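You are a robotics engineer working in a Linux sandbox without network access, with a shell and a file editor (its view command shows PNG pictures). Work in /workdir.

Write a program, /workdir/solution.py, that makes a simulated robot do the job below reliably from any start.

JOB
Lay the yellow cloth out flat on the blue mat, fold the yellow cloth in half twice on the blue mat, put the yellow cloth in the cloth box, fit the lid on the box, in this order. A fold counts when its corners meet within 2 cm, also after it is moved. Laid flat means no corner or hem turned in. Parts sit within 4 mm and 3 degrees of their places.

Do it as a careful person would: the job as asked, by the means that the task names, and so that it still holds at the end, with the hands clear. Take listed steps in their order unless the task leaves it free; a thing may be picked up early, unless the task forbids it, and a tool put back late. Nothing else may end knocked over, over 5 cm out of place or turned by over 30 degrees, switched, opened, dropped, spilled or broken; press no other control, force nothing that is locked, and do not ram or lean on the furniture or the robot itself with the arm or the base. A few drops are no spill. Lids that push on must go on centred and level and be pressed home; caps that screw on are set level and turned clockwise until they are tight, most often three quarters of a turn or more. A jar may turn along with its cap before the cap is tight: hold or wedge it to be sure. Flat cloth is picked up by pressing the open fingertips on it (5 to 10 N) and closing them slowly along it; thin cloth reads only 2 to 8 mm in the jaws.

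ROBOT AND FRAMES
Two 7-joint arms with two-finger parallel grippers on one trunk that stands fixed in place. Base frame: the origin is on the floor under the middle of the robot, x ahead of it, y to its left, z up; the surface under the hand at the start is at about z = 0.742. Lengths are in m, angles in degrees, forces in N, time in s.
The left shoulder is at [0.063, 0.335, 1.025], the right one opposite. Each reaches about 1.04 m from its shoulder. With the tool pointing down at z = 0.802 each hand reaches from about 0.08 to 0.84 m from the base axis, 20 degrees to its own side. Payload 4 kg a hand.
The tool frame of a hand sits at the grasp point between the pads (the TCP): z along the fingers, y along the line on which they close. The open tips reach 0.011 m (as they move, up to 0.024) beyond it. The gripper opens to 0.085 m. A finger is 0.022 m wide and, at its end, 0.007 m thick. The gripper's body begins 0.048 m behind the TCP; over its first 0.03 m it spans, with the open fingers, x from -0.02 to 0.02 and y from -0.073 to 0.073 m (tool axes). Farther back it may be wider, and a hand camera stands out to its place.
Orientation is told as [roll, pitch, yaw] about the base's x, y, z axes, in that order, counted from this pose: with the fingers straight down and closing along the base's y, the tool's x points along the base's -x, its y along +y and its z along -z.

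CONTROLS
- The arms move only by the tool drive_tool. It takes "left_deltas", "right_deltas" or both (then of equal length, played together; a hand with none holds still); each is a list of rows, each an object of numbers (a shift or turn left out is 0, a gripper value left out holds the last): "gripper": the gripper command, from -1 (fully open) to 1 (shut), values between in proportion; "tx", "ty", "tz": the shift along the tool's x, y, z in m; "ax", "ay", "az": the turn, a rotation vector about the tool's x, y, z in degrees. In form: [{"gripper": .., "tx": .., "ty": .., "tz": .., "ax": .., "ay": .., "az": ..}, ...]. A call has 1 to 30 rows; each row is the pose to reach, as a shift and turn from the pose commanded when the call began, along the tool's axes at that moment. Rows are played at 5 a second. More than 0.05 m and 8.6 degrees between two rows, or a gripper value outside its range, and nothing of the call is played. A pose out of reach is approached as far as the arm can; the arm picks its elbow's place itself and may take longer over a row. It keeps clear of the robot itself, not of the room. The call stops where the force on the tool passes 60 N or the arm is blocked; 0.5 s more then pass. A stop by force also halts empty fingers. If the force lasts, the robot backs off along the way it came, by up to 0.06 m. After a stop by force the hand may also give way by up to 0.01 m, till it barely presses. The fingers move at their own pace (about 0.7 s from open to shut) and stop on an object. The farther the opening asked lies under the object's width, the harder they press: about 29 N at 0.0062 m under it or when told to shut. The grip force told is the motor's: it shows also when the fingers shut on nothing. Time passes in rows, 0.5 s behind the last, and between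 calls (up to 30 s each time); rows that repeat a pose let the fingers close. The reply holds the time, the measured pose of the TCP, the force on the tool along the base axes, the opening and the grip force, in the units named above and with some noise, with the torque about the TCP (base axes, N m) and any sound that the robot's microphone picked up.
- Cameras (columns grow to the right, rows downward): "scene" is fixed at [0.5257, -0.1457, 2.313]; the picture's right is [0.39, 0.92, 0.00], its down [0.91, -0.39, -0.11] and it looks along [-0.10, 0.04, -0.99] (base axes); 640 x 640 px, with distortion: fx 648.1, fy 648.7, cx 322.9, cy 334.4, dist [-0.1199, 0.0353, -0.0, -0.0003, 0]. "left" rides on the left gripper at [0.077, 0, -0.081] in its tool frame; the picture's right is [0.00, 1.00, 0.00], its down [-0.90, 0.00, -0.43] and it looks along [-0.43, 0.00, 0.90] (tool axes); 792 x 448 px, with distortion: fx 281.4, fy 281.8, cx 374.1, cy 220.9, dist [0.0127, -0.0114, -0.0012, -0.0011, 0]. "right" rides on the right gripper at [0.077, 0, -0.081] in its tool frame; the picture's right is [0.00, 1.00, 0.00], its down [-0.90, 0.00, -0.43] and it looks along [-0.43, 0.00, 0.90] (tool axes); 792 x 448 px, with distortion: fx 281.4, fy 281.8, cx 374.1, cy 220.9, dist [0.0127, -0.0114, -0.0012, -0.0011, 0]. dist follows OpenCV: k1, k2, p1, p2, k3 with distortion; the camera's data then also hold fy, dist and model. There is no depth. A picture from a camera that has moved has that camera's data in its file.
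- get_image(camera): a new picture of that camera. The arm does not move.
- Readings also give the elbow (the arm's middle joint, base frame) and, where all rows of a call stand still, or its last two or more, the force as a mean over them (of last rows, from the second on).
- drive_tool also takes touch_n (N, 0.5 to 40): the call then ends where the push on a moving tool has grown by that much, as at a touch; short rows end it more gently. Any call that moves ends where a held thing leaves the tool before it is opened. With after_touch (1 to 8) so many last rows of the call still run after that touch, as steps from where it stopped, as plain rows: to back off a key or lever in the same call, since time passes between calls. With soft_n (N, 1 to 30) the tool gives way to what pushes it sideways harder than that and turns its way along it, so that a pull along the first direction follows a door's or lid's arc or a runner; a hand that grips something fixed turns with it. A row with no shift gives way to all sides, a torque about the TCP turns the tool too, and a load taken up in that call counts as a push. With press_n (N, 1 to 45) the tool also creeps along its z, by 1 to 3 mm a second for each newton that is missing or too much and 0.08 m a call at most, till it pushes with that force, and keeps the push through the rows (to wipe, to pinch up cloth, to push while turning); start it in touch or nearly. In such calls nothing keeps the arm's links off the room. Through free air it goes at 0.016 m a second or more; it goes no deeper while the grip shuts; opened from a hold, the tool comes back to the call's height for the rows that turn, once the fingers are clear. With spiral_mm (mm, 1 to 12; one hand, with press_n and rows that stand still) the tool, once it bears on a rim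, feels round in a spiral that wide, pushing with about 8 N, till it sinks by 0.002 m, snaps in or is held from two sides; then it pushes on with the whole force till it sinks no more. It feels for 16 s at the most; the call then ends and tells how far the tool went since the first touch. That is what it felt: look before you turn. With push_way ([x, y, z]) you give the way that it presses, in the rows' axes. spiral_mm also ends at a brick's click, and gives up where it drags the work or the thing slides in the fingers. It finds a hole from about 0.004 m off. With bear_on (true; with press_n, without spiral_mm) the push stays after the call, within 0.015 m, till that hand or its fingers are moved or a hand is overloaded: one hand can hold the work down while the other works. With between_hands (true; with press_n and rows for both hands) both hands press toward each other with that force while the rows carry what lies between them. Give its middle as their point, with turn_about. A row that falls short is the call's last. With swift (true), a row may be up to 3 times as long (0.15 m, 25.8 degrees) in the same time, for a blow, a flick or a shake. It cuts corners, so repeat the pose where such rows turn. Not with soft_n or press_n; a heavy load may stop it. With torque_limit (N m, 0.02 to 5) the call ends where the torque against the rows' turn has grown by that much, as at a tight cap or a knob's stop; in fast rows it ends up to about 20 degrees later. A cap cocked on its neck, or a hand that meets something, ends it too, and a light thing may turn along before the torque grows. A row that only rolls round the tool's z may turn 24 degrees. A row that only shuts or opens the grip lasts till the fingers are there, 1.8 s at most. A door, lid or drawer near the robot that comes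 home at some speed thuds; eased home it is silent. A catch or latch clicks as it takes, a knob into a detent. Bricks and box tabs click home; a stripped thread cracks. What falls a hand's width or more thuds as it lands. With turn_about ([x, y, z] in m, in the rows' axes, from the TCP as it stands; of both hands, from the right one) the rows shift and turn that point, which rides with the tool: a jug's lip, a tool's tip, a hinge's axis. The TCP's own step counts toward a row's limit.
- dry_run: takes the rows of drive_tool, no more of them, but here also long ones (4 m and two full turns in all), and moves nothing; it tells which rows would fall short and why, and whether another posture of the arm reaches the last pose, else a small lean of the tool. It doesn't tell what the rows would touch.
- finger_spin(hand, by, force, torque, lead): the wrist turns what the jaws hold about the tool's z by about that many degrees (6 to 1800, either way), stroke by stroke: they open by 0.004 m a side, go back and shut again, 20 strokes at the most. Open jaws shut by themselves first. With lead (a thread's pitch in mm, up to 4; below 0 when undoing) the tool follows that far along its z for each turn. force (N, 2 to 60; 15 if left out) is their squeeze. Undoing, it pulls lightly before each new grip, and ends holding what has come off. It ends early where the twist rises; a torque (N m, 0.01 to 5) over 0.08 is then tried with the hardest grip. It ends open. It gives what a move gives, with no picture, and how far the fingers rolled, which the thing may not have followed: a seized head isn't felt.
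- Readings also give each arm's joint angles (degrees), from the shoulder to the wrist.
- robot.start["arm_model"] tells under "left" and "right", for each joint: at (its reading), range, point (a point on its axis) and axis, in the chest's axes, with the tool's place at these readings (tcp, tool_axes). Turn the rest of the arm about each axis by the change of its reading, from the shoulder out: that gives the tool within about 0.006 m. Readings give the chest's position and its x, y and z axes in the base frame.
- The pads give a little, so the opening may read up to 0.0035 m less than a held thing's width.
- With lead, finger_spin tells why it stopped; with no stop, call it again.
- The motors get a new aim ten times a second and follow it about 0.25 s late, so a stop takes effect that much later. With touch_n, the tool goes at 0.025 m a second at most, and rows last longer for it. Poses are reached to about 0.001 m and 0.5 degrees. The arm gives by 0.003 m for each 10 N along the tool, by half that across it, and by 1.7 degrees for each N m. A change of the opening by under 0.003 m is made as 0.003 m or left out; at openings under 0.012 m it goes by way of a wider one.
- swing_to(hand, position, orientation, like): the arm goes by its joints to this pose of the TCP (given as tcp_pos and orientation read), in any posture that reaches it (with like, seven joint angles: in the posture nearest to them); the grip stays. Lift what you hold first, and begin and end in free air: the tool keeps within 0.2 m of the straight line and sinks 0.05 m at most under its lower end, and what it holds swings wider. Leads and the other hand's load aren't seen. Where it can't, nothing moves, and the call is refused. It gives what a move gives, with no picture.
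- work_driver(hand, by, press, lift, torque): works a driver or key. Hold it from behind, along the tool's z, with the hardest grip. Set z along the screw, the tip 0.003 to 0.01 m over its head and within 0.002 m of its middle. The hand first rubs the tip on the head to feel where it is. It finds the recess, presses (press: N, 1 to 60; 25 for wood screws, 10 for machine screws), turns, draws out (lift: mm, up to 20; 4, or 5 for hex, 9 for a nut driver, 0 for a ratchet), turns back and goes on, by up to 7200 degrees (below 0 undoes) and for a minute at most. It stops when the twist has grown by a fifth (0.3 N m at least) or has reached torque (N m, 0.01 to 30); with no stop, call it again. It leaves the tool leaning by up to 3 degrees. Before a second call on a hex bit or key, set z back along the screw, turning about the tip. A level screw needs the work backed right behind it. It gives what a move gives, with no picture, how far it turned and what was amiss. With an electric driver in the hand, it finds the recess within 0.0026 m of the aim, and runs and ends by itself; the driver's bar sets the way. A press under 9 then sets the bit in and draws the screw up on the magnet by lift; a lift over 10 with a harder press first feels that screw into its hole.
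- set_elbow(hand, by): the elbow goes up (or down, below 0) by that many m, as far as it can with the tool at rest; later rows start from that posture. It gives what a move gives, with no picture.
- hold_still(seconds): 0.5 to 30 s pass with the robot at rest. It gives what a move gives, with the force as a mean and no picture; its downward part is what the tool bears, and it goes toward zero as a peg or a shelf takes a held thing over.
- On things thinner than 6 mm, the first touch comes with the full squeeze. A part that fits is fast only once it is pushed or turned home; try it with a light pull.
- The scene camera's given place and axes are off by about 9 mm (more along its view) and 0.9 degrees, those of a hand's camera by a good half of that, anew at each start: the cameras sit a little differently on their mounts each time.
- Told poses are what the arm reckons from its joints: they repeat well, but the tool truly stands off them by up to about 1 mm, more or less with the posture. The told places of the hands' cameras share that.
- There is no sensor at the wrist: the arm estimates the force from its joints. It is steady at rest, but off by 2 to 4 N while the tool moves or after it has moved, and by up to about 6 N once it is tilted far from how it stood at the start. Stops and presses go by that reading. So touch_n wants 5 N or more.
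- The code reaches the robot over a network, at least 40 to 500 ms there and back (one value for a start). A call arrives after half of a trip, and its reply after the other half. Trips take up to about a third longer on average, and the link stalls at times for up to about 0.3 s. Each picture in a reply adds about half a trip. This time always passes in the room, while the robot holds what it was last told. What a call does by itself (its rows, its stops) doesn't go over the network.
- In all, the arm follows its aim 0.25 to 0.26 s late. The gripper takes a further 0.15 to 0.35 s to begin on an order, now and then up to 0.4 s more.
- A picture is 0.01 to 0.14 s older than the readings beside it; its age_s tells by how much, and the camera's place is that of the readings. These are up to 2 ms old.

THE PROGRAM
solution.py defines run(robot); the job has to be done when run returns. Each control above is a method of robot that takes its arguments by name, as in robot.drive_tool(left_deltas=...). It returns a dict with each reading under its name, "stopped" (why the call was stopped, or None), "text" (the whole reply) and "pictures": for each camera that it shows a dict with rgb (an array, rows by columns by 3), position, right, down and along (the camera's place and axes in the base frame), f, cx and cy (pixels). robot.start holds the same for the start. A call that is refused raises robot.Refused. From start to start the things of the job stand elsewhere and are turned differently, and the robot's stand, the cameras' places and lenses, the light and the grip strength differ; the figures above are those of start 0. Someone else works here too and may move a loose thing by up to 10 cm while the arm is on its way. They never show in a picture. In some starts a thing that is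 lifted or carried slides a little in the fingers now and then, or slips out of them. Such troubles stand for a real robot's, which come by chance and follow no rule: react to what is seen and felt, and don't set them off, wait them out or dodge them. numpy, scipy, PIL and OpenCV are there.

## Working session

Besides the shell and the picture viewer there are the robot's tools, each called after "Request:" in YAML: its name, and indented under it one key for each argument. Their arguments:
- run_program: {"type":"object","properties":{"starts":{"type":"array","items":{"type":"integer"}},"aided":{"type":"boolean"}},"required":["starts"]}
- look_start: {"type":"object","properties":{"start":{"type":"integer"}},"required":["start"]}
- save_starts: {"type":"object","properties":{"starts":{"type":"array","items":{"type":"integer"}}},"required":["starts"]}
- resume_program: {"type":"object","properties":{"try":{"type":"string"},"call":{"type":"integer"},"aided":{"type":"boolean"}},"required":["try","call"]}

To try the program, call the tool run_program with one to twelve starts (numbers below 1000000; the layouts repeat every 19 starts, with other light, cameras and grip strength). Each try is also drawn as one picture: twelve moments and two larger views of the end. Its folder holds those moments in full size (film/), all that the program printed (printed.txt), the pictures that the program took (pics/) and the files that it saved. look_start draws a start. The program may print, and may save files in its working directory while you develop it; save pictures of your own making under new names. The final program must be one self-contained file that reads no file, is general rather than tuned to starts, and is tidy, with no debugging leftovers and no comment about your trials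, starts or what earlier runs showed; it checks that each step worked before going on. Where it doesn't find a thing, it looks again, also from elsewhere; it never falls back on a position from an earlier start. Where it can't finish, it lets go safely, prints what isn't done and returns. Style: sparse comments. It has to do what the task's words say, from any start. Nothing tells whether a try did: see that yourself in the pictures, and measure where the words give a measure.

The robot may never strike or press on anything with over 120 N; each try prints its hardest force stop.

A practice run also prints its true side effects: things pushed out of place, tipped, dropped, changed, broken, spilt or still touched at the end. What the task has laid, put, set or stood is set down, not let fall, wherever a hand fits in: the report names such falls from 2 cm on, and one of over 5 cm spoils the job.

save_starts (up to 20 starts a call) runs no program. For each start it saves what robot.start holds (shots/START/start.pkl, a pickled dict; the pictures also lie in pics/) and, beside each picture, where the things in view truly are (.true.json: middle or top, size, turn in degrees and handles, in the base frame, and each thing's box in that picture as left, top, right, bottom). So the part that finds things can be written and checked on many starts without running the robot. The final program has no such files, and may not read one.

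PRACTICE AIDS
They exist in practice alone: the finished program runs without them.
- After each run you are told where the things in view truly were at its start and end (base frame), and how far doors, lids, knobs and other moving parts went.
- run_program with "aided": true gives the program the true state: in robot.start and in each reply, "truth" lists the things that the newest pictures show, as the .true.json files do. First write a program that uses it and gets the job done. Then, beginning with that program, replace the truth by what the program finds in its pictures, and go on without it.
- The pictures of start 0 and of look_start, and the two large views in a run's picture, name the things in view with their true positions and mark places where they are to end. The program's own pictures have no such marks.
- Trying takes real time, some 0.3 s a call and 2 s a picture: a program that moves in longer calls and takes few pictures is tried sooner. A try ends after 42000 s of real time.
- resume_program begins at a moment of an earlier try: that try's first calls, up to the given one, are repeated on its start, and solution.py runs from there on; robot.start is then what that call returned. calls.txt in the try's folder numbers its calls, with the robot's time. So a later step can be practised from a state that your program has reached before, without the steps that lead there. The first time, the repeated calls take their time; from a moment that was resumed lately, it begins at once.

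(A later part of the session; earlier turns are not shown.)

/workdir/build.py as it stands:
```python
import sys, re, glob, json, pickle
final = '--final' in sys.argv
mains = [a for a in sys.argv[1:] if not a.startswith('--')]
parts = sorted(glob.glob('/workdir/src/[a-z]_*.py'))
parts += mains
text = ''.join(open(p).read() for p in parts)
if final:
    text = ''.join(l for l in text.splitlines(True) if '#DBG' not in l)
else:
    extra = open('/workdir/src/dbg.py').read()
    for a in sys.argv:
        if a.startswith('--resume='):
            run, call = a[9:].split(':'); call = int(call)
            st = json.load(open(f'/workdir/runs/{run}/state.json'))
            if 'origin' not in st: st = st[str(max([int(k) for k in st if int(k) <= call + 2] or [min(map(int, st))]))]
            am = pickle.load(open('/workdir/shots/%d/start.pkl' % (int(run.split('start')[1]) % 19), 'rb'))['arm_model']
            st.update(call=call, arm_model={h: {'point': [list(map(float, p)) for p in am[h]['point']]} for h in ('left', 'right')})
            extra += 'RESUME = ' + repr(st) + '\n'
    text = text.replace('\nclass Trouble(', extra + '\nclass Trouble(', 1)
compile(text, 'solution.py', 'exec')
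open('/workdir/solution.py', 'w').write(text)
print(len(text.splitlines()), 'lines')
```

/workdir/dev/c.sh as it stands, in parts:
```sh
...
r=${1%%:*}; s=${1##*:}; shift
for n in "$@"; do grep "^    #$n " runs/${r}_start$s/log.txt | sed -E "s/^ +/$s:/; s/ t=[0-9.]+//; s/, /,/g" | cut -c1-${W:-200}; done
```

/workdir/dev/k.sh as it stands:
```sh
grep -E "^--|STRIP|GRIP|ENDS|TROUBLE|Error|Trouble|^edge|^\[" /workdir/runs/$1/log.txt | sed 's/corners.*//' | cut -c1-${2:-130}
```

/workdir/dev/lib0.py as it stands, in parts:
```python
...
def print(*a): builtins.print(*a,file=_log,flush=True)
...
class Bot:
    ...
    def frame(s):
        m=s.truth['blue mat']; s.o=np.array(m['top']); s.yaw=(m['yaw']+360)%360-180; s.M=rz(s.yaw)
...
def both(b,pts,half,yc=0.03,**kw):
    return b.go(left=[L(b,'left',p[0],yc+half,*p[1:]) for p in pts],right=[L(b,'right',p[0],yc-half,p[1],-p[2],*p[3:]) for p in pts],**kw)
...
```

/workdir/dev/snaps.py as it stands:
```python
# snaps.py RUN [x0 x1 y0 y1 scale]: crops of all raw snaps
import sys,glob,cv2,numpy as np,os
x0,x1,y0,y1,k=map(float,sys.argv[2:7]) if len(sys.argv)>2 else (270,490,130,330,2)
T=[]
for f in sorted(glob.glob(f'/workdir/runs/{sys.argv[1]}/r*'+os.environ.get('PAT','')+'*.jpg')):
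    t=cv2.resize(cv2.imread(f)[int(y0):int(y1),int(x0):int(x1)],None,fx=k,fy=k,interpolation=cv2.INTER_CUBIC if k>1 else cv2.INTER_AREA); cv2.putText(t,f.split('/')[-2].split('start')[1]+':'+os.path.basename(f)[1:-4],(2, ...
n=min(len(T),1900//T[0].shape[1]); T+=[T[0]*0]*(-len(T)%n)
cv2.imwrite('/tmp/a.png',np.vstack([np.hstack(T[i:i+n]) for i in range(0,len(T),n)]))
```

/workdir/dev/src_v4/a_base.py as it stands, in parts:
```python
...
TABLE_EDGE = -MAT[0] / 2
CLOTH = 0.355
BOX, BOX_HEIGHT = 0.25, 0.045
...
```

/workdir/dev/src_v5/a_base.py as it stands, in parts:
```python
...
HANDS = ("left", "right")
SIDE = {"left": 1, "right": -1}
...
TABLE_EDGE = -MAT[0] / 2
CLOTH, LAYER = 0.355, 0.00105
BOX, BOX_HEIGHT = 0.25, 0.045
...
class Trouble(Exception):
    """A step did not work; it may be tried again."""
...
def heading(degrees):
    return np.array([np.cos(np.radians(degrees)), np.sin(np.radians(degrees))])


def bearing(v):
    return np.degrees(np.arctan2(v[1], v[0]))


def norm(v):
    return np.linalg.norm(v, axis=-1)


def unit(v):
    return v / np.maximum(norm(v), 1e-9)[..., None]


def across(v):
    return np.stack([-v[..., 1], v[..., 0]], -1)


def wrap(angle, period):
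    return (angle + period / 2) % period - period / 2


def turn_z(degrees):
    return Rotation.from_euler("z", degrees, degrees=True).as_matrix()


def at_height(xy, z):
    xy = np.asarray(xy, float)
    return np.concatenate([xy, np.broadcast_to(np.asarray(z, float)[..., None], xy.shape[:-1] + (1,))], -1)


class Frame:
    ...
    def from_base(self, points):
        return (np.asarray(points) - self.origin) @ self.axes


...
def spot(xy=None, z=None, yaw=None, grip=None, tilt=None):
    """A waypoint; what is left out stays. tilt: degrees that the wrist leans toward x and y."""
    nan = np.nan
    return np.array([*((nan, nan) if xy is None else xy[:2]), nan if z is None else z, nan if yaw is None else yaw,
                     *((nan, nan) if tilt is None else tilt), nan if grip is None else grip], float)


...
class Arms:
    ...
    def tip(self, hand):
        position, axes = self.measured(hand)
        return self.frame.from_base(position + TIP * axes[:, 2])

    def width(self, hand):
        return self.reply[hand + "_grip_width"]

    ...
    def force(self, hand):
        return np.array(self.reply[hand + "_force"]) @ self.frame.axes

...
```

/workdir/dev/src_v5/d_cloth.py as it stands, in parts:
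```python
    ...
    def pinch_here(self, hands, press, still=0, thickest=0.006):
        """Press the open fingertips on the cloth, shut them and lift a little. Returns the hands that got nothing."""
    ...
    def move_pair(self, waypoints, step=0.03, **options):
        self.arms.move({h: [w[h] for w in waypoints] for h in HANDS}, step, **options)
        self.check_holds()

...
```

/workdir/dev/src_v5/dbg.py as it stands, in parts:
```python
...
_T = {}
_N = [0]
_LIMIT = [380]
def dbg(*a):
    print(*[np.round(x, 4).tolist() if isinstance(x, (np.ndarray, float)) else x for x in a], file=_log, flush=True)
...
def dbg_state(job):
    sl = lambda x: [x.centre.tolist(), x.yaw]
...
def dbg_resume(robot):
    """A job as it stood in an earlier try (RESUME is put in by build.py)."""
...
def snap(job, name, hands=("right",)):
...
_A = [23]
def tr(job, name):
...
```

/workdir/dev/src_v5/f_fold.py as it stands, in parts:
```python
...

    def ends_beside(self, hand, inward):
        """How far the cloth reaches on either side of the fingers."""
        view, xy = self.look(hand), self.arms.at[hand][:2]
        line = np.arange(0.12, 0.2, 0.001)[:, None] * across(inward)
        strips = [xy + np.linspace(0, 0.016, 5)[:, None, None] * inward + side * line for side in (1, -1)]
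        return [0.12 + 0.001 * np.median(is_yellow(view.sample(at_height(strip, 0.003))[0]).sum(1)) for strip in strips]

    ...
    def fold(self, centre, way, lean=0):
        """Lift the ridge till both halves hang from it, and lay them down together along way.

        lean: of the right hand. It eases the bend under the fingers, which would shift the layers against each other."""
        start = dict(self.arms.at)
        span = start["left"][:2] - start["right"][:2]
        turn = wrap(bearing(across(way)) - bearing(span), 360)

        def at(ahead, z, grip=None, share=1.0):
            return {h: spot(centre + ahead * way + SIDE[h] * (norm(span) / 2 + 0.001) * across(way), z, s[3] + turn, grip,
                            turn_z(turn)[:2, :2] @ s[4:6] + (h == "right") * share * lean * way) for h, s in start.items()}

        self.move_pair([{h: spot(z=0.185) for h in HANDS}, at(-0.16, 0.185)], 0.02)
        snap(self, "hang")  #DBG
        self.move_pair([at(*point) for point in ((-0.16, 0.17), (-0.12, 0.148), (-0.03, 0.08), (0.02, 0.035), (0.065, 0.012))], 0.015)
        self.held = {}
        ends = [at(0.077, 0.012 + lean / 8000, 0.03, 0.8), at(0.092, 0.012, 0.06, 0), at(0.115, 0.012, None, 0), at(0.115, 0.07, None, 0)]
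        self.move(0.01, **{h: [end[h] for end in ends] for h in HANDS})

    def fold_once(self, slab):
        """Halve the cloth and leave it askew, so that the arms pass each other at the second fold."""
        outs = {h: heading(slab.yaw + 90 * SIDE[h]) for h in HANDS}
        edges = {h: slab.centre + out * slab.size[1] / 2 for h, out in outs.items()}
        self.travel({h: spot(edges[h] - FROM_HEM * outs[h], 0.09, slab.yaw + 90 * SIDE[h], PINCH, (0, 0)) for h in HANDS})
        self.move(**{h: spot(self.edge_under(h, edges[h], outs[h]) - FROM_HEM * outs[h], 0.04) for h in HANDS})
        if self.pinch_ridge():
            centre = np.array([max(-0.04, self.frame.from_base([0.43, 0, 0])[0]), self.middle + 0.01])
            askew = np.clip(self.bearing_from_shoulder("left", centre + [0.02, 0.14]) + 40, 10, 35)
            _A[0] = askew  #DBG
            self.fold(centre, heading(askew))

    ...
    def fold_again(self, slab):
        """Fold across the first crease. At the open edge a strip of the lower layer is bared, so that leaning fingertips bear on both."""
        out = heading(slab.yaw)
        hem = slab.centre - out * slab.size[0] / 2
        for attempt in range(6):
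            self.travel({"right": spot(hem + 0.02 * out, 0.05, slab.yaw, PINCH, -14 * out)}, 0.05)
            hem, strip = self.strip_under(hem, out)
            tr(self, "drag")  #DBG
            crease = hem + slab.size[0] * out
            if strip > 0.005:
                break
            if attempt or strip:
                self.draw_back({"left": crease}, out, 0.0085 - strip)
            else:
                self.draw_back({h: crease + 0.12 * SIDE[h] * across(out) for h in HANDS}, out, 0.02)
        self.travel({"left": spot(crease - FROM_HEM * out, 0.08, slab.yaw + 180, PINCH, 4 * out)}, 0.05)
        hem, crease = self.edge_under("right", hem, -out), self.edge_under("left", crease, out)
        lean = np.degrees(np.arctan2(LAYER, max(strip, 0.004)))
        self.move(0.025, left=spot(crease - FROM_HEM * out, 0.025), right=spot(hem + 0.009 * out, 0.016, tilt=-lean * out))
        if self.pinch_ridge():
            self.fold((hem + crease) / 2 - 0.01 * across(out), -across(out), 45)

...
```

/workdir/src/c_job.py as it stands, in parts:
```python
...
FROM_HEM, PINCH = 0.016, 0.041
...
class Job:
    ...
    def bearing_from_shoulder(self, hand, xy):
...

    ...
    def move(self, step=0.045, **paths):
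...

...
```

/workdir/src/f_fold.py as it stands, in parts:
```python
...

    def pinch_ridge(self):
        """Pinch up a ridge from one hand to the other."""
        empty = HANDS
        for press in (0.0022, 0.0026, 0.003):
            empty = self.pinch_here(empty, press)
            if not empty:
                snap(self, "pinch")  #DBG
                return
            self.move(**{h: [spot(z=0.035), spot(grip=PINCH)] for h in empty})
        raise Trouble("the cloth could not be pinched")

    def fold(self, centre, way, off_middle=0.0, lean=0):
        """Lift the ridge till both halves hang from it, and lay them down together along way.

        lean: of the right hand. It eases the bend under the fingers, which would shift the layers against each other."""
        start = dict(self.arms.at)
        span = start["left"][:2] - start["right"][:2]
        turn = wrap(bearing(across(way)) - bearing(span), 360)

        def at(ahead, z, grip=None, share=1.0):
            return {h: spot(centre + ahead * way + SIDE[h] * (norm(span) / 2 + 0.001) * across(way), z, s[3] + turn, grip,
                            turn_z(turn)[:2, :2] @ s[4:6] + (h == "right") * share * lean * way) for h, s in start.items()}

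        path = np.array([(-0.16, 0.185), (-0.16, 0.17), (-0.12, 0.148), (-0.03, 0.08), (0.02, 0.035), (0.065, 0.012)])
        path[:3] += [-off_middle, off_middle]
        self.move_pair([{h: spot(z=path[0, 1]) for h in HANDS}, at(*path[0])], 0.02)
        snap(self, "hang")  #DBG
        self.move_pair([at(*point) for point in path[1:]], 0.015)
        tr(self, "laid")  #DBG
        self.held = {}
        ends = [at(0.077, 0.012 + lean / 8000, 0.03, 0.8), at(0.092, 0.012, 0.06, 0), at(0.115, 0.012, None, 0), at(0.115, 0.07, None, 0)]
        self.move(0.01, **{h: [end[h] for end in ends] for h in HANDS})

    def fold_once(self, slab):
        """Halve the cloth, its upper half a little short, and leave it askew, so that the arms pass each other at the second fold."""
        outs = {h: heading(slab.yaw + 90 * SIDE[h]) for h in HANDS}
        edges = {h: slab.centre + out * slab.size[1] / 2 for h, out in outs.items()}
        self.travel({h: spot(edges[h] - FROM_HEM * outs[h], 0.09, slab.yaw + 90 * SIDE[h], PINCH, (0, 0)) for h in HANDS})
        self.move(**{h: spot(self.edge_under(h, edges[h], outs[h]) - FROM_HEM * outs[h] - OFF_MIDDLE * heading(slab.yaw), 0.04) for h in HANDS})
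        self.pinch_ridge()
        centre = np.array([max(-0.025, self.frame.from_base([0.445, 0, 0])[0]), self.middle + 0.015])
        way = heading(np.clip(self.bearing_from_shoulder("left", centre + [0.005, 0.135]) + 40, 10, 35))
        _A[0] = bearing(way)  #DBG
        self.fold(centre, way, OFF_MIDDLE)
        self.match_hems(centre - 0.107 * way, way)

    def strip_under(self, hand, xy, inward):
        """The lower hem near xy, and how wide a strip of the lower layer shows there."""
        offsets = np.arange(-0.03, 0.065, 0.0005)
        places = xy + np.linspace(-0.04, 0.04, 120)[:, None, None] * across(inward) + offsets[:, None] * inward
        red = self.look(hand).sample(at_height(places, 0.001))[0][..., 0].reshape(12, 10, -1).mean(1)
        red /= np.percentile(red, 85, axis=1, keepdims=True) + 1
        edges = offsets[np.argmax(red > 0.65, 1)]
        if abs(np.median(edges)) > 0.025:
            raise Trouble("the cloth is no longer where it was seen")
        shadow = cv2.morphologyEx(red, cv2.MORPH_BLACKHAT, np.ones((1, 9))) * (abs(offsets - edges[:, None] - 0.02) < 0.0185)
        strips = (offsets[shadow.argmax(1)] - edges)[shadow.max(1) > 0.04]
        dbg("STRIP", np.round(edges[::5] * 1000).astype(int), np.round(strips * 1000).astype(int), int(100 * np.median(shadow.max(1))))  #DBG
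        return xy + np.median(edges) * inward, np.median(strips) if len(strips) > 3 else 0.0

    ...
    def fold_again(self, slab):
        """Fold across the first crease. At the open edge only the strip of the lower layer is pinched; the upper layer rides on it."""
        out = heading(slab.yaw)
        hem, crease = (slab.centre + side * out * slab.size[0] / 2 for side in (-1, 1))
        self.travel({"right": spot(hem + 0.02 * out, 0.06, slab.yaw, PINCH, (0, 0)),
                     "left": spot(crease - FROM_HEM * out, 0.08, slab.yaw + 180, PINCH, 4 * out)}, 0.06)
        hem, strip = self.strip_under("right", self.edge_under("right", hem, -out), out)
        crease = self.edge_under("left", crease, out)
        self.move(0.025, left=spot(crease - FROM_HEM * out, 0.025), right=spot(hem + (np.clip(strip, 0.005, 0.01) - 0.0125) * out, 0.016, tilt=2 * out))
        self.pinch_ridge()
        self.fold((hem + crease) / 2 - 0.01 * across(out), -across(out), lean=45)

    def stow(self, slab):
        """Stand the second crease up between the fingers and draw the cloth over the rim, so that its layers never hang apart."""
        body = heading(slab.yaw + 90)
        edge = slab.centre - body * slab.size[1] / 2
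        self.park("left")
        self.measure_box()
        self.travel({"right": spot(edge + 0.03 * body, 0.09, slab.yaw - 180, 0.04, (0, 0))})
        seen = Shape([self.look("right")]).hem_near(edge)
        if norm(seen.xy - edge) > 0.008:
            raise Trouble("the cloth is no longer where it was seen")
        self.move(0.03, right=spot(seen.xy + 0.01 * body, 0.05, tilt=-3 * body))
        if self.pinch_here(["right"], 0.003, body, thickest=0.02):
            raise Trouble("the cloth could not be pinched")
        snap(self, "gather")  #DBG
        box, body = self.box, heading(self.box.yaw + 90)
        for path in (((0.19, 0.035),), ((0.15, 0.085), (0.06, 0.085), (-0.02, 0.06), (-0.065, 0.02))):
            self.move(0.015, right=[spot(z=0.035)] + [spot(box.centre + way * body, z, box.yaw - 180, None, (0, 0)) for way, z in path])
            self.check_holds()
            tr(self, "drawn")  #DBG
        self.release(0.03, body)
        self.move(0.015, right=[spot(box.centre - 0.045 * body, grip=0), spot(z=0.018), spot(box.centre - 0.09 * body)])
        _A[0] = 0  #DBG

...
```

```bash
cd /workdir; bash dev/k.sh 057_start10 130; python3 dev/f2.py 057
```

```text
[129] survey cover 1.006 rect 0.358x0.357 yaw 0 misfit 0.005 
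-- 129 seen (-223 214 1) (-223 -140 1) (134 -139 1) (133 217 7) top 7 gaps []
edge left [0.0004, 0.1799, -0.18]
edge right [0.0007, 0.1782, -0.1778]
GRIP 0 l:1.9/36 r:1.9/37
-- 139 pinch (-206 216 1) (-206 -141 1) (116 -139 1) (115 218 7) top 30 gaps []
-- 141 hang (-190 237 55) (-181 -117 53) (-183 -117 23) (-181 239 26) top 216 gaps [30, 30]
-- 142 laid (-84 235 2) (-83 -121 2) (-110 -120 2) (-110 239 1) top 27 gaps [26, 26]
STRIP [4, 4, 5] [29, 29, 29, 29, 29, 28, 29, 29, 29, 29, 29, 29] 22
STRIP [2, 2, 3] [28, 28, 27, 27, 27, 27, 27, 28, 28, 28, 27, 27] 18
STRIP [-1, 0, 0] [29, 29, 28, 29, 29, 28, 29, 29, 29, 29, 29, 28] 16
STRIP [0, 0, 1] [29, 29, 28, 27, 27, 28, 27, 27, 27, 27, 27, 27] 15
-- 153 drag (-78 237 2) (-82 -117 2) (-110 -116 2) (-103 242 1) top 10 gaps [25, 27]
STRIP [-5, -5, -4] [16, 15, 15, 15, 15, 15, 15, 15, 15, 16, 15, 15] 18
STRIP [-5, -5, -4] [17, 17, 17, 16, 15, 15, 15, 15, 15, 15, 14, 15] 20
-- 156 drag (-97 237 4) (-99 -116 2) (-115 -116 2) (-109 242 1) top 15 gaps [13, 15]
STRIP [-7, -7, -6] [13, 15, 15, 15, 15, 15, 15, 15, 15, 16, 15, 15] 17
STRIP [-7, -8, -7] [17, 17, 16, 16, 15, 15, 15, 15, 15, 15, 13, 15] 19
-- 159 drag (-104 237 4) (-107 -117 2) (-122 -116 2) (-117 242 1) top 15 gaps [13, 15]
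STRIP [-6, -6, -5] [13, 14, 14, 15, 15, 15, 15, 15, 15, 15, 15, 15] 18
STRIP [-6, -7, -6] [17, 17, 16, 16, 15, 15, 15, 15, 15, 15, 15, 15] 22
-- 162 drag (-109 237 4) (-114 -116 2) (-129 -116 2) (-122 242 1) top 15 gaps [13, 15]
STRIP [-7, -7, -7] [15, 15, 15, 14, 14, 15, 14, 15, 15, 15, 15, 15] 17
STRIP [-6, -7, -6] [17, 17, 17, 16, 15, 15, 15, 15, 15, 15, 15, 15] 18
-- 165 drag (-117 236 4) (-121 -117 2) (-135 -116 2) (-129 241 1) top 15 gaps [13, 14]
STRIP [-6, -6, -6] [15, 15, 15, 14, 14, 14, 14, 15, 15, 15, 15, 15] 19
STRIP [-7, -7, -6] [17, 17, 16, 16, 16, 16, 15, 15, 15, 14, 15, 14] 17
-- 168 drag (-124 237 4) (-128 -116 2) (-143 -116 2) (-135 242 1) top 15 gaps [12, 14]
[173] survey cover 0.518 rect 0.184x0.359 yaw 9 misfit 0.004 
-- 173 seen (-134 234 4) (-135 -119 2) (-149 -119 2) (-145 239 1) top 15 gaps [12, 14]
edge right [-0.0025, 0.1777, -0.1814]
STRIP [1, 1, 1] [15, 15, 14, 15, 15, 16, 16, 16, 16, 16, 16, 16] 17
edge left [-0.0066, 0.1803, -0.1806]
GRIP 0 l:1.6/37 r:1.6/37
-- 185 pinch (-128 220 4) (-133 -104 1) (-149 -100 2) (-142 223 1) top 34 gaps [14, 16]
-- 187 hang (-128 239 33) (-111 207 20) (-135 203 22) (-141 233 32) top 201 gaps [15, 23, 32, 38, 38, 41]
-- 188 laid (-119 150 5) (-107 146 1) (-132 148 1) (-137 148 1) top 29 gaps [25, 30]
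[193] survey cover 0.260 rect 0.188x0.180 yaw 8 misfit 0.010 
-- 193 seen (-121 142 5) (-109 140 1) (-134 140 1) (-138 141 1) top 25 gaps [25, 29]
GRIP 0 r:3.2/12
-- 204 gather (-123 132 5) (-110 136 1) (-134 134 1) (-138 133 1) top 32 gaps [3, 12, 14, 15, 25, 28]
-- 205 drawn (-131 2 5) (-118 5 1) (-143 6 1) (-146 5 1) top 52 gaps [25, 28]
-- 206 drawn (-170 -246 10) (-156 -242 5) (-182 -243 5) (-182 -240 5) top 36 gaps [25, 26]
[214] boxed cover 0.263 rect 0.189x0.182 yaw 1 misfit 0.011 
-- 215 boxed (-133 -275 9) (-119 -270 5) (-146 -274 5) (-147 -272 5) top 27 gaps [2, 13, 14, 14, 26, 27]
10 [173]H 2-1(-14 0 0) 3-0(-11 5 -3) [193]Q 1(17 0 1) 2(-8 -1 1) 3(-12 0 1) 0(4 1 5) G29 [214]BOX 1(17 2 5) 2(-10 -1 5) 3(-11 1 5) 0(3 -2 9) G28
```

```bash
cd /workdir && for r in 035 040; do for d in runs/${r}_*; do awk -v d=$d '/^STEP/{p=/second/} p&&/^GRIP/{g=$0} p&&/^-- .* bare/{b=$0} p&&/^-- .* pinch/{print substr(d,6), g, substr(b,13,70), "=>", substr($0,14,60)} p&&/^-- .* hang/{print "     HANG", substr($0,13,70)}' $d/log.txt; done; done | sed 's/top [0-9]* ga[ps \[]*//; s/GRIP //' | head -50
```

```text
035_start0 0 l:1.9/29 r:1.1/29 (-103 229 1) (-92 -107 3) (-109 -113 8) (-111 224 1) 9, 1 => (-101 221 2) (-87 -102 5) (-104 -104 8) (-109 208 1) top 30 
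     HANG (0 138 1) (15 89 9) (-88 150 14) (-86 180 14) 30, 52, 89
035_start2 0 l:1.6/30 r:2.1/33 (-100 243 1) (-92 -98 6) (-112 -105 11) (-108 234 10) 14, => (-95 233 1) (-86 -95 7) (-104 -95 7) (-98 220 10) top 34 gap
     HANG (-26 144 1) (6 111 11) (-89 160 23) (-94 191 28) 31, 47,
035_start5 0 l:1.5/25 r:3.3/26 (-104 237 1) (-105 -110 1) (-105 -109 5) (-105 233 3) 3,  => (-97 224 1) (-99 -99 1) (-100 -96 5) (-96 221 3) top 38 gaps
     HANG (-97 174 20) (-92 168 20) (-93 141 29) (-92 186 28) 8, 1
035_start8 1 l:2.1/21 (-94 -117 2) (-91 -119 1) (-86 238 5) (-90 224 2) 4, 14] => (-92 -102 2) (-92 -104 1) (-88 218 5) (-89 202 2) top 33 gap
     HANG (-64 133 13) (-72 156 21) (-83 166 19) (-83 162 40) 15, 
040_start12 0 l:1.5/30 r:1.5/31 (-89 -116 1) (-97 -116 1) (-101 242 3) (-89 241 1) 7, 11] => (-83 -115 1) (-98 -94 1) (-100 218 1) (-80 239 1) top 33 gap
040_start12 0 l:3.1/9 r:2.8/31 (-84 -114 1) (-99 -92 1) (-92 230 3) (-81 240 1) 14, 26] => (-87 -100 1) (-98 -82 1) (-99 211 2) (-86 224 1) top 37 gaps
040_start12 2 r:8.7/30 (-88 -101 1) (-96 -86 1) (-94 225 2) (-82 237 1) 16, 17] => (-84 -98 1) (-90 -84 1) (-96 213 2) (-84 229 1) top 38 gaps 
     HANG (-32 144 1) (-87 161 29) (-105 172 36) (-14 149 1) 19, 2
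040_start14 0 l:2.1/42 r:1.6/41 (-115 -116 2) (-105 -114 1) (-110 240 5) (-119 237 1) 10, => (-117 -101 3) (-104 -110 1) (-110 228 8) (-120 217 1) top 27
040_start14 0 l:2.3/45 r:2.1/32 (-117 -102 2) (-103 -110 1) (-110 230 7) (-118 218 1) 15, => (-118 -97 3) (-103 -110 1) (-100 230 6) (-107 219 1) top 35 
040_start14 1 l:3.7/14 (-118 -98 3) (-102 -112 1) (-101 231 5) (-106 222 2) 10,  => (-123 -87 2) (-107 -103 1) (-107 219 5) (-110 211 2) top 35 
040_start14 1 l:2.3/17 (-122 -87 3) (-106 -104 1) (-104 225 5) (-107 218 2) 8, 2 => (-116 -83 3) (-102 -101 1) (-103 221 5) (-105 215 3) top 36 
     HANG (-113 141 46) (-106 147 24) (-108 181 25) (-119 177 30) 
040_start16 0 l:2.0/27 r:2.0/27 (-89 247 1) (-97 -111 1) (-103 -113 2) (-99 242 1) 6, 11] => (-80 245 1) (-94 -107 1) (-105 -96 3) (-97 224 1) top 29 gap
040_start16 0 l:2.4/26 r:2.0/26 (-79 246 1) (-94 -107 1) (-104 -101 3) (-96 226 1) 12, 26 => (-65 245 1) (-80 -106 1) (-92 -90 3) (-79 224 1) top 41 gaps
040_start16 0 l:2.4/11 r:2.0/27 (-65 245 1) (-80 -106 1) (-93 -95 3) (-79 226 1) 17, 23] => (-50 240 1) (-75 -99 1) (-89 -80 3) (-67 213 1) top 50 gaps 
040_start16 0 l:2.4/26 r:2.0/26 (-60 240 1) (-76 -107 1) (-89 -90 4) (-75 214 1) 22, 30] => (-46 237 1) (-69 -104 1) (-86 -78 3) (-63 212 1) top 52 gaps
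040_start2 0 l:1.6/29 r:2.1/33 (-105 241 1) (-107 -118 1) (-113 -117 1) (-113 240 1) 6,  => (-97 237 1) (-102 -112 2) (-113 -98 1) (-111 219 1) top 28 g
040_start2 0 l:2.1/33 r:2.1/33 (-97 236 1) (-104 -114 2) (-115 -101 1) (-110 217 1) 17,  => (-85 235 1) (-91 -114 2) (-102 -98 1) (-98 219 1) top 32 gap
040_start2 0 l:2.1/33 r:2.1/33 (-87 236 1) (-93 -115 2) (-103 -99 1) (-99 218 1) 19, 21] => (-86 235 1) (-93 -115 2) (-103 -99 1) (-97 218 1) top 28 gap
040_start2 0 l:2.3/32 r:2.1/32 (-88 233 1) (-93 -115 2) (-104 -100 1) (-97 213 1) 18, 22 => (-78 228 1) (-85 -115 2) (-94 -98 1) (-87 210 1) top 40 gaps
040_start2 0 l:2.3/33 r:2.1/33 (-98 246 1) (-105 -114 2) (-110 -115 4) (-105 238 1) 4, 1 => (-95 239 1) (-101 -105 2) (-108 -97 3) (-103 221 1) top 26 g
040_start2 0 l:2.3/33 r:2.3/28 (-95 239 1) (-101 -106 2) (-109 -99 2) (-103 220 1) 10, 2 => (-98 231 1) (-109 -97 2) (-114 -90 3) (-105 213 1) top 33 ga
040_start6 0 l:1.6/30 r:2.0/30 (-86 -116 1) (-96 -112 1) (-98 244 3) (-87 241 1) 10, 10] => (-80 -113 1) (-96 -95 1) (-96 225 2) (-79 240 1) top 29 gaps
040_start6 0 l:2.4/27 r:2.0/30 (-80 -113 1) (-88 -99 1) (-95 223 1) (-78 238 1) 16, 23] => (-73 -107 1) (-81 -91 1) (-79 222 2) (-63 236 1) top 43 gaps
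040_start6 0 l:3.2/12 r:2.4/30 (-74 -110 1) (-82 -94 1) (-80 221 1) (-63 236 1) 17, 23] => (-73 -101 1) (-80 -86 1) (-88 209 2) (-71 225 1) top 41 gaps
040_start6 2 l:2.4/13 (-73 -101 1) (-79 -83 1) (-88 207 1) (-72 222 1) 18, 22] => (-83 -85 1) (-88 -67 1) (-98 186 2) (-79 207 1) top 56 gaps 
     HANG (-95 156 37) (-101 156 60) (-110 182 59) (-80 160 38) 15
```

```bash
cd /workdir && cat > dev/x24.py <<'E'

def run(robot):
    job = self = dbg_resume(robot); arms = job.arms; _LIMIT[0] = _N[0] + 60
    try:
        arms.at["right"][3] = wrap(arms.at["right"][3], 360)
        S = {h: a.copy() for h, a in arms.at.items()}
        out = unit(S["left"][:2] - S["right"][:2]); _A[0] = bearing(out); way = -across(out)
        def T(n):
            k = (job.frame.from_base(np.array(_T["yellow cloth"]["own_corners"])) - at_height(arms.tip("right")[:2], 0)) @ turn_z(_A[0])
            dbg("--", _N[0], n, " ".join("(%d %d %d)" % tuple(np.round(p * 1000)) for p in k), "F %.1f" % (arms.force("right")[:2] @ out), "w %.1f" % (1000 * arms.width("right"))); dbg_state(job)
        def at(ahead, z, apart=0.001, dz=0, side=0, lean=0, pitch=0, grip=None):
            return {h: spot(S[h][:2] + ahead * way + (SIDE[h] * apart + side) * out, z + (h == "left") * dz, None, grip, S[h][4:6] + (h == "right") * (lean * way + pitch * out)) for h in HANDS}
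        T("0")
        for z in (0.05, 0.1, 0.15, 0.185):
            self.move_pair([at(0, z)] * 3, 0.02); T("z%.2f" % z)
        snap(self, "a", HANDS)
        for n, w in (("apart3", at(0, 0.185, 0.003)), ("apart5", at(0, 0.185, 0.005)), ("slack", at(0, 0.185, -0.003)), ("back", at(0, 0.185)), ("leftup", at(0, 0.185, -0.0015, 0.04)), ("back", at(0, 0.185)),
                     ("pitchin", at(0, 0.185, pitch=10)), ("pitchout", at(0, 0.185, pitch=-12)), ("back", at(0, 0.185))):
            self.move_pair([w] * 5, 0.02); T(n)
        self.move_pair([at(-0.16, 0.185)] * 4, 0.02); T("carried")
        for p, side in zip(((-0.16, 0.17), (-0.12, 0.148), (-0.03, 0.08), (0.02, 0.035), (0.065, 0.012)), (0, 0.02, 0.05, 0.05, 0.05)):
            self.move_pair([at(*p, side=side)], 0.015); T("lay")
        self.held = {}
        ends = [at(0.077, 0.012, side=0.05, grip=0.03), at(0.092, 0.012, side=0.05, grip=0.06), at(0.115, 0.012, side=0.05), at(0.115, 0.07, side=0.05)]
        self.move(0.01, **{h: [end[h] for end in ends] for h in HANDS}); T("end"); snap(self, "b", HANDS)
    except Exception:
        dbg(_tb.format_exc()); print(_tb.format_exc()[-60:])
E
python3 build.py dev/x24.py --resume=057_start10:185
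```

```text
1525 lines
```

Request:
resume_program:
  try: "057_start10"
  call: 185
  aided: true

```text
start 10: the program ran to its end; ended at 317 s after 24 calls; force stops 0; side effects: none; picture: runs/058_start10/film.png
truly, at the start (base frame, m): yellow cloth middle [0.454, 0.008, 0.759], its own corners [[0.424, 0.048, 0.742], [0.358, -0.033, 0.751], [0.498, -0.059, 0.747], [0.517, 0.138, 0.746]], 31% lying open; blue mat top [0.461, -0.048, 0.742], turned -176.0 degrees; cloth box top [0.436, -0.394, 0.746], turned -86.0 degrees; box lid middle [0.404, 0.31, 0.761], turned -125.0 degrees; cloth box middle [0.436, -0.394, 0.764], turned -86.0 degrees
truly, at the end (base frame, m): yellow cloth middle [0.444, 0.017, 0.746], its own corners [[0.356, 0.092, 0.746], [0.354, 0.076, 0.743], [0.334, 0.077, 0.743], [0.333, 0.086, 0.743]], 26% lying open; blue mat top [0.461, -0.048, 0.742], turned -176.0 degrees; cloth box top [0.436, -0.394, 0.746], turned -86.0 degrees; box lid middle [0.355, 0.377, 0.761], turned -86.0 degrees; cloth box middle [0.436, -0.394, 0.764], turned -86.0 degrees; green gauge plug middle [0.922, -0.105, 0.749], turned 4.0 degrees; green gauge plug middle [0.965, -0.102, 0.749], turned 4.0 degrees
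```

```bash
cd /workdir; bash dev/k.sh 058_start10 110; python3 dev/snaps.py 058_start10 150 620 60 448 1
```

```text
-- 185 0 (18 160 4) (17 -164 1) (2 -161 2) (5 163 1) F 0.1 w 1.6
-- 186 z0.05 (18 148 4) (17 -149 1) (1 -146 2) (4 151 1) F 0.8 w 1.6
-- 187 z0.10 (13 103 4) (14 -107 1) (-1 -104 2) (-1 105 1) F 1.4 w 1.6
-- 188 z0.15 (15 42 4) (20 -51 1) (3 -49 2) (0 42 1) F 1.9 w 1.6
-- 189 z0.18 (18 11 25) (25 -9 23) (5 -12 23) (5 6 21) F -0.8 w 1.6
-- 191 a (-131 73 25) (-124 46 23) (-144 43 23) (-144 68 21) top 201 gaps [14, 20, 24, 27, 29, 32]
-- 192 apart3 (21 14 26) (29 -13 23) (6 -18 23) (6 9 20) F 1.2 w 1.6
-- 193 apart5 (26 12 25) (31 -12 23) (7 -16 23) (8 5 21) F 1.5 w 1.6
-- 194 slack (18 16 24) (22 -20 23) (1 -26 24) (0 9 21) F 0.8 w 1.6
-- 195 back (22 14 23) (26 -15 22) (5 -20 23) (4 7 20) F 0.7 w 1.6
-- 196 leftup (62 8 38) (82 -18 36) (41 -6 25) (41 1 24) F 0.7 w 1.6
-- 197 back (22 15 24) (28 -10 24) (7 -16 23) (3 9 21) F 1.2 w 1.6
-- 198 pitchin (26 17 21) (33 -10 20) (7 -16 22) (4 10 20) F 1.7 w 1.6
-- 199 pitchout (15 16 30) (22 -9 28) (5 -20 29) (4 -7 28) F 1.3 w 1.6
-- 200 back (21 13 25) (27 -10 24) (6 -16 24) (3 6 22) F -0.1 w 1.6
-- 201 carried (20 20 25) (27 -3 23) (5 -9 23) (3 12 22) F 0.1 w 1.6
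-- 202 lay (19 17 10) (26 -4 9) (4 -9 8) (2 10 7) F 2.1 w 1.6
-- 203 lay (16 34 2) (21 9 1) (-3 17 1) (-5 30 1) F 0.4 w 1.6
-- 204 lay (3 105 4) (6 87 1) (-17 91 1) (-18 100 1) F 1.9 w 1.6
-- 205 lay (18 152 4) (15 134 1) (-4 142 1) (-5 151 1) F 1.6 w 1.6
-- 206 lay (27 166 4) (23 151 1) (2 155 1) (4 164 1) F 0.1 w 1.6
-- 207 end (28 215 4) (23 200 1) (4 205 1) (4 214 1) F 0.5 w 60.8
-- 209 b (-73 158 4) (-78 143 1) (-98 148 1) (-97 157 1) top 29 gaps [9, 16, 20, 23, 23, 26]
```

View /tmp/a.png

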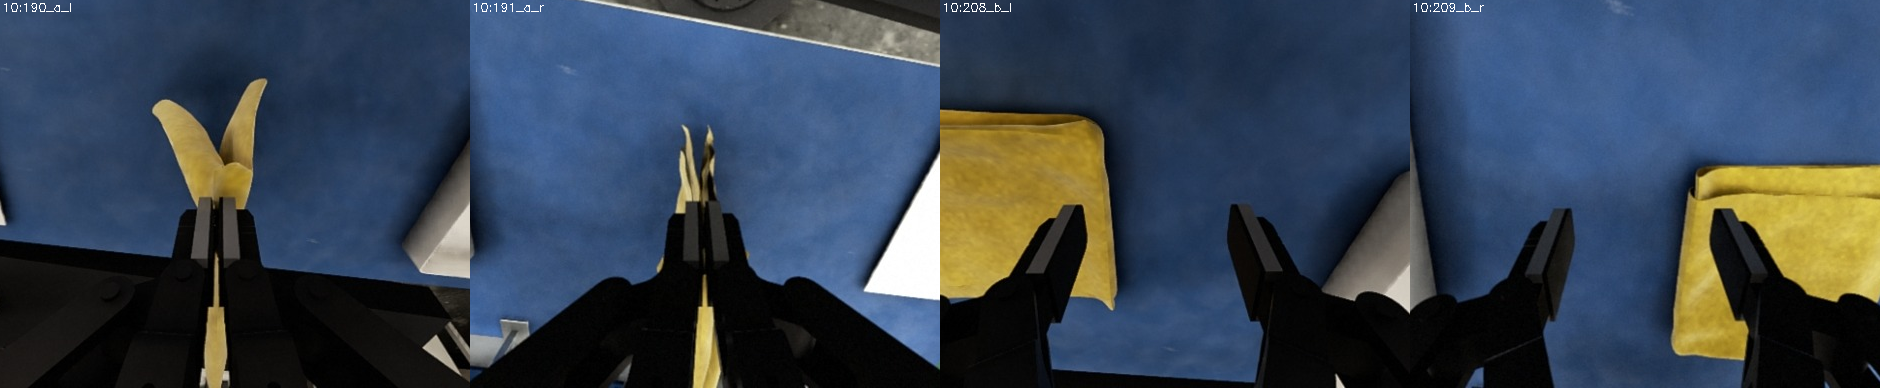

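```bash
cd /workdir && cp src/f_fold.py dev/f_fold_off16.py && cp dev/src_v5/f_fold.py src/ && cp dev/src_v5/c_job.py src/ && python3 - <<'E'
import sys; sys.path.insert(0,'dev'); from ed import *
cut(F,"    def ends_beside(","    def fold(self",'''    def pinch_ridge(self):
        """Pinch up a ridge from one hand to the other."""
        empty = HANDS
        for press in (0.0022, 0.0026, 0.003):
            empty = self.pinch_here(empty, press)
            if not empty:
                snap(self, "pinch")  #DBG
                return
            self.move(**{h: [spot(z=0.035), spot(grip=PINCH)] for h in empty})
        raise Trouble("the cloth could not be pinched")

''')
cut(F,"        if self.pinch_ridge():\n            centre","    def strip_under",'''        self.pinch_ridge()
        centre = np.array([max(-0.04, self.frame.from_base([0.43, 0, 0])[0]), self.middle + 0.01])
        askew = np.clip(self.bearing_from_shoulder("left", centre + [0.02, 0.14]) + 40, 10, 35)
        _A[0] = askew  #DBG
        self.fold(centre, heading(askew))

''')
sub(F,"(norm(span) / 2 + 0.001)","norm(span) / 2")
sub(F,'''        self.move_pair([{h: spot(z=0.185) for h in HANDS}, at(-0.16, 0.185)], 0.02)
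        snap(self, "hang")  #DBG
''','''        self.move_pair([{h: spot(z=z) for h in HANDS} for z in (0.14, 0.15, 0.16, 0.17, 0.185, 0.185, 0.185)], 0.015)
        tr(self, "up")  #DBG
        self.move_pair([at(-0.16, 0.185)] * 3, 0.015)
        tr(self, "hang")  #DBG
''')
sub(F,"if strip > 0.005:","if strip > 0.0058:")
sub(F,"0.0085 - strip","0.009 - strip")
cut(F,"        lean = np.degrees(np.arctan2(LAYER","    def stow",'''        self.move(0.025, left=spot(crease - FROM_HEM * out, 0.025), right=spot(hem + (np.clip(strip, 0.005, 0.01) - 0.0125) * out, 0.016, tilt=2 * out))
        self.pinch_ridge()
        self.fold((hem + crease) / 2 - 0.01 * across(out), -across(out), 45)

''')
sub(F,"At the open edge a strip of the lower layer is bared, so that leaning fingertips bear on both.","At the open edge a strip of the lower layer is bared and pinched; the upper layer rides on it.")
sub(A,"CLOTH, LAYER = 0.355, 0.00105","CLOTH = 0.355")
E
awk '/^\[211\]/{p=1} p' runs/054_start12/log.txt | grep -E "^seat|^held|TRUE (box lid|cloth box)|^spiral|^heights|TROUBLE|^measure|^knob|^find|stopped|#2(2[6-9]|3|4[01])" | sed -E 's/ t=[0-9.]+//; s/ q \[[^]]*\]//; s/0\.([0-9])/.\1/g' | cut -c1-220 | head -60
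```

```text
knob [-.081, .429] .038
knob [-.082, .429] .038
held [-.08, .431] -1.0 .254 .0
  TRUE box lid [-.0817, .4271, .031] yaw -.5 tilt 0
    #224 l [-.069, .0413, .017] err .0041 yaw 96 F [.8, 1.0, .0] w .0313 3.9 stopped in row 4 (left hand): the force on the tool changed by as much as was asked; the commanded pose now li
    #226 l [-.07, .0414, .2693] err .0007 yaw 0 F [.8, -2.8, .2] w .0849 .1 
find knob [-.075, .037]
  TRUE box lid [-.0694, .0393, .019] yaw 1.5 tilt 0
    #228 l [-.1003, .4295, .3002] err .0007 yaw 31 F [-1.8, .2, 1.8] w .0849 .2 
    #229 r [-.0474, -.3465, .2696] err .0010 yaw -3 F [-.4, .4, -.4] w .0853 .1 
measure box [-.047, -.3461] .0676 [.2497, .2497]
  TRUE cloth box [-.0452, -.346, .022] yaw .5 tilt 0
    #231 r [-.0779, .0369, .088] err .0029 yaw -29 F [.3, 1.1, -.3] w .0853 .1 
    #232 r [-.0748, .0363, .0586] err .0010 yaw -29 F [.2, 1.3, -.2] w .0853 .0 
knob [-.071, .039] .038
    #234 r [-.0705, .0387, .0441] err .0013 yaw -29 F [.8, .4, .4] w .0853 .0 
knob [-.071, .039] .038
    #236 r [-.0703, .0387, .0173] err .0009 yaw -29 F [-.7, -.2, -.2] w .0853 .1 
    #237 r [-.0703, .0387, .0176] err .0010 yaw -29 F [-.2, .8, 1.4] w .0316 3.3 
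    #238 r [-.0706, .039, .0295] err .0007 yaw -29 F [-.2, .2, -2.6] w .0316 3.7 
held [-.0711, .0386] 1.3968 .2522 .96
  TRUE box lid [-.0694, .0393, .031] yaw 1.5 tilt 0
    #240 r [-.067, -.0165, .0291] err .0007 yaw -30 F [.6, 1.4, -2.2] w .0316 31.0 
    #241 r [-.0609, -.1092, .0757] err .2373 yaw -30 F [.9, 1.4, -.9] w .0 24.2 stopped in row 8 (right hand): the held thing left the tool; the commanded pose is now the measured one
TROUBLE stopped in row 8 (right hand): the held thing left the tool; the commanded pose is now the measured one
find knob [-.069, -.074]
  TRUE box lid [-.0616, -.0695, .019] yaw .5 tilt 0
    #247 r [-.069, -.0734, .0362] err .0033 yaw -37 F [-.8, .7, .9] w .0 24.5 stopped in row 14 (right hand): the force on the tool changed by as much as was asked; the commanded pose now 
knob [-.063, -.069] .038
knob [-.063, -.068] .038
held [-.0633, -.0691] .3082 .2509 .72
  TRUE box lid [-.0616, -.0695, .031] yaw .5 tilt 0
    #257 r [-.0698, .0404, .0288] err .0005 yaw -38 F [-.4, .8, -.3] w .0 22.6 stopped in row 5 (right hand): the held thing left the tool; the commanded pose is now the measured one
TROUBLE stopped in row 5 (right hand): the held thing left the tool; the commanded pose is now the measured one
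find knob [-.054, .004]
  TRUE box lid [-.0481, .0102, .019] yaw -.5 tilt 0
knob [-.05, .01] .038
knob [-.05, .01] .038
held [-.0491, .009] .0744 .2532 .94
  TRUE box lid [-.0481, .0102, .031] yaw -.5 tilt 0
    #272 r [-.0697, .0408, .0175] err .0045 yaw -32 F [.7, .8, -2.2] w .0313 3.8 stopped in row 4 (right hand): the force on the tool changed by as much as was asked; the commanded pose now l
find knob [-.075, .037]
  TRUE box lid [-.0675, .0414, .019] yaw -.5 tilt 0
measure box [-.0471, -.3459] .043 [.2499, .2499]
  TRUE cloth box [-.0452, -.346, .022] yaw .5 tilt 0
knob [-.069, .041] .038
knob [-.069, .041] .038
held [-.0698, .0401] .1157 .2517 .98
  TRUE box lid [-.0684, .0403, .031] yaw -.5 tilt 0
held [-.0493, -.3463] -.0398 .2507 .72
  TRUE box lid [-.0472, -.3471, .077] yaw -.5 tilt 0
    #292 r [-.0474, -.3466, .0548] err .0068 yaw -29 F [.8, .1, -1.7] w .0316 3.2 stopped in row 10 (right hand): the force on the tool changed by as much as was asked; the commanded pose now 
seat [-.0474, -.3466, .0548] .056
    #293 r [-.047, -.3464, .0546] err .0106 yaw -29 F [.2, .2, 1.7] w .0316 3.5 stopped in row 5 (right hand): the force on the tool changed by as much as was asked; the commanded pose now l
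    #294 r [-.0469, -.3466, .0547] err .0417 yaw -29 F [.5, -.5, -1.3] w .0316 3.5 stopped in row 2 (right hand): the force on the tool changed by as much as was asked; the commanded pose now l
find knob [-.039, -.35]
  TRUE box lid [-.0442, -.347, .057] yaw -.5 tilt 0
    #300 r [.0464, -.2521, .0458] err .0108 yaw -9 F [.7, 1.0, .9] w .0 21.3 stopped in row 15 (right hand): the force on the tool changed by as much as was asked; the commanded pose now 
    #303 r [-.1401, -.44, .0462] err .0112 yaw -31 F [-.1, .6, .5] w .0 2.7 stopped in row 14 (right hand): the force on the tool changed by as much as was asked; the commanded pose now 
heights [-.0032, -.0028]
```

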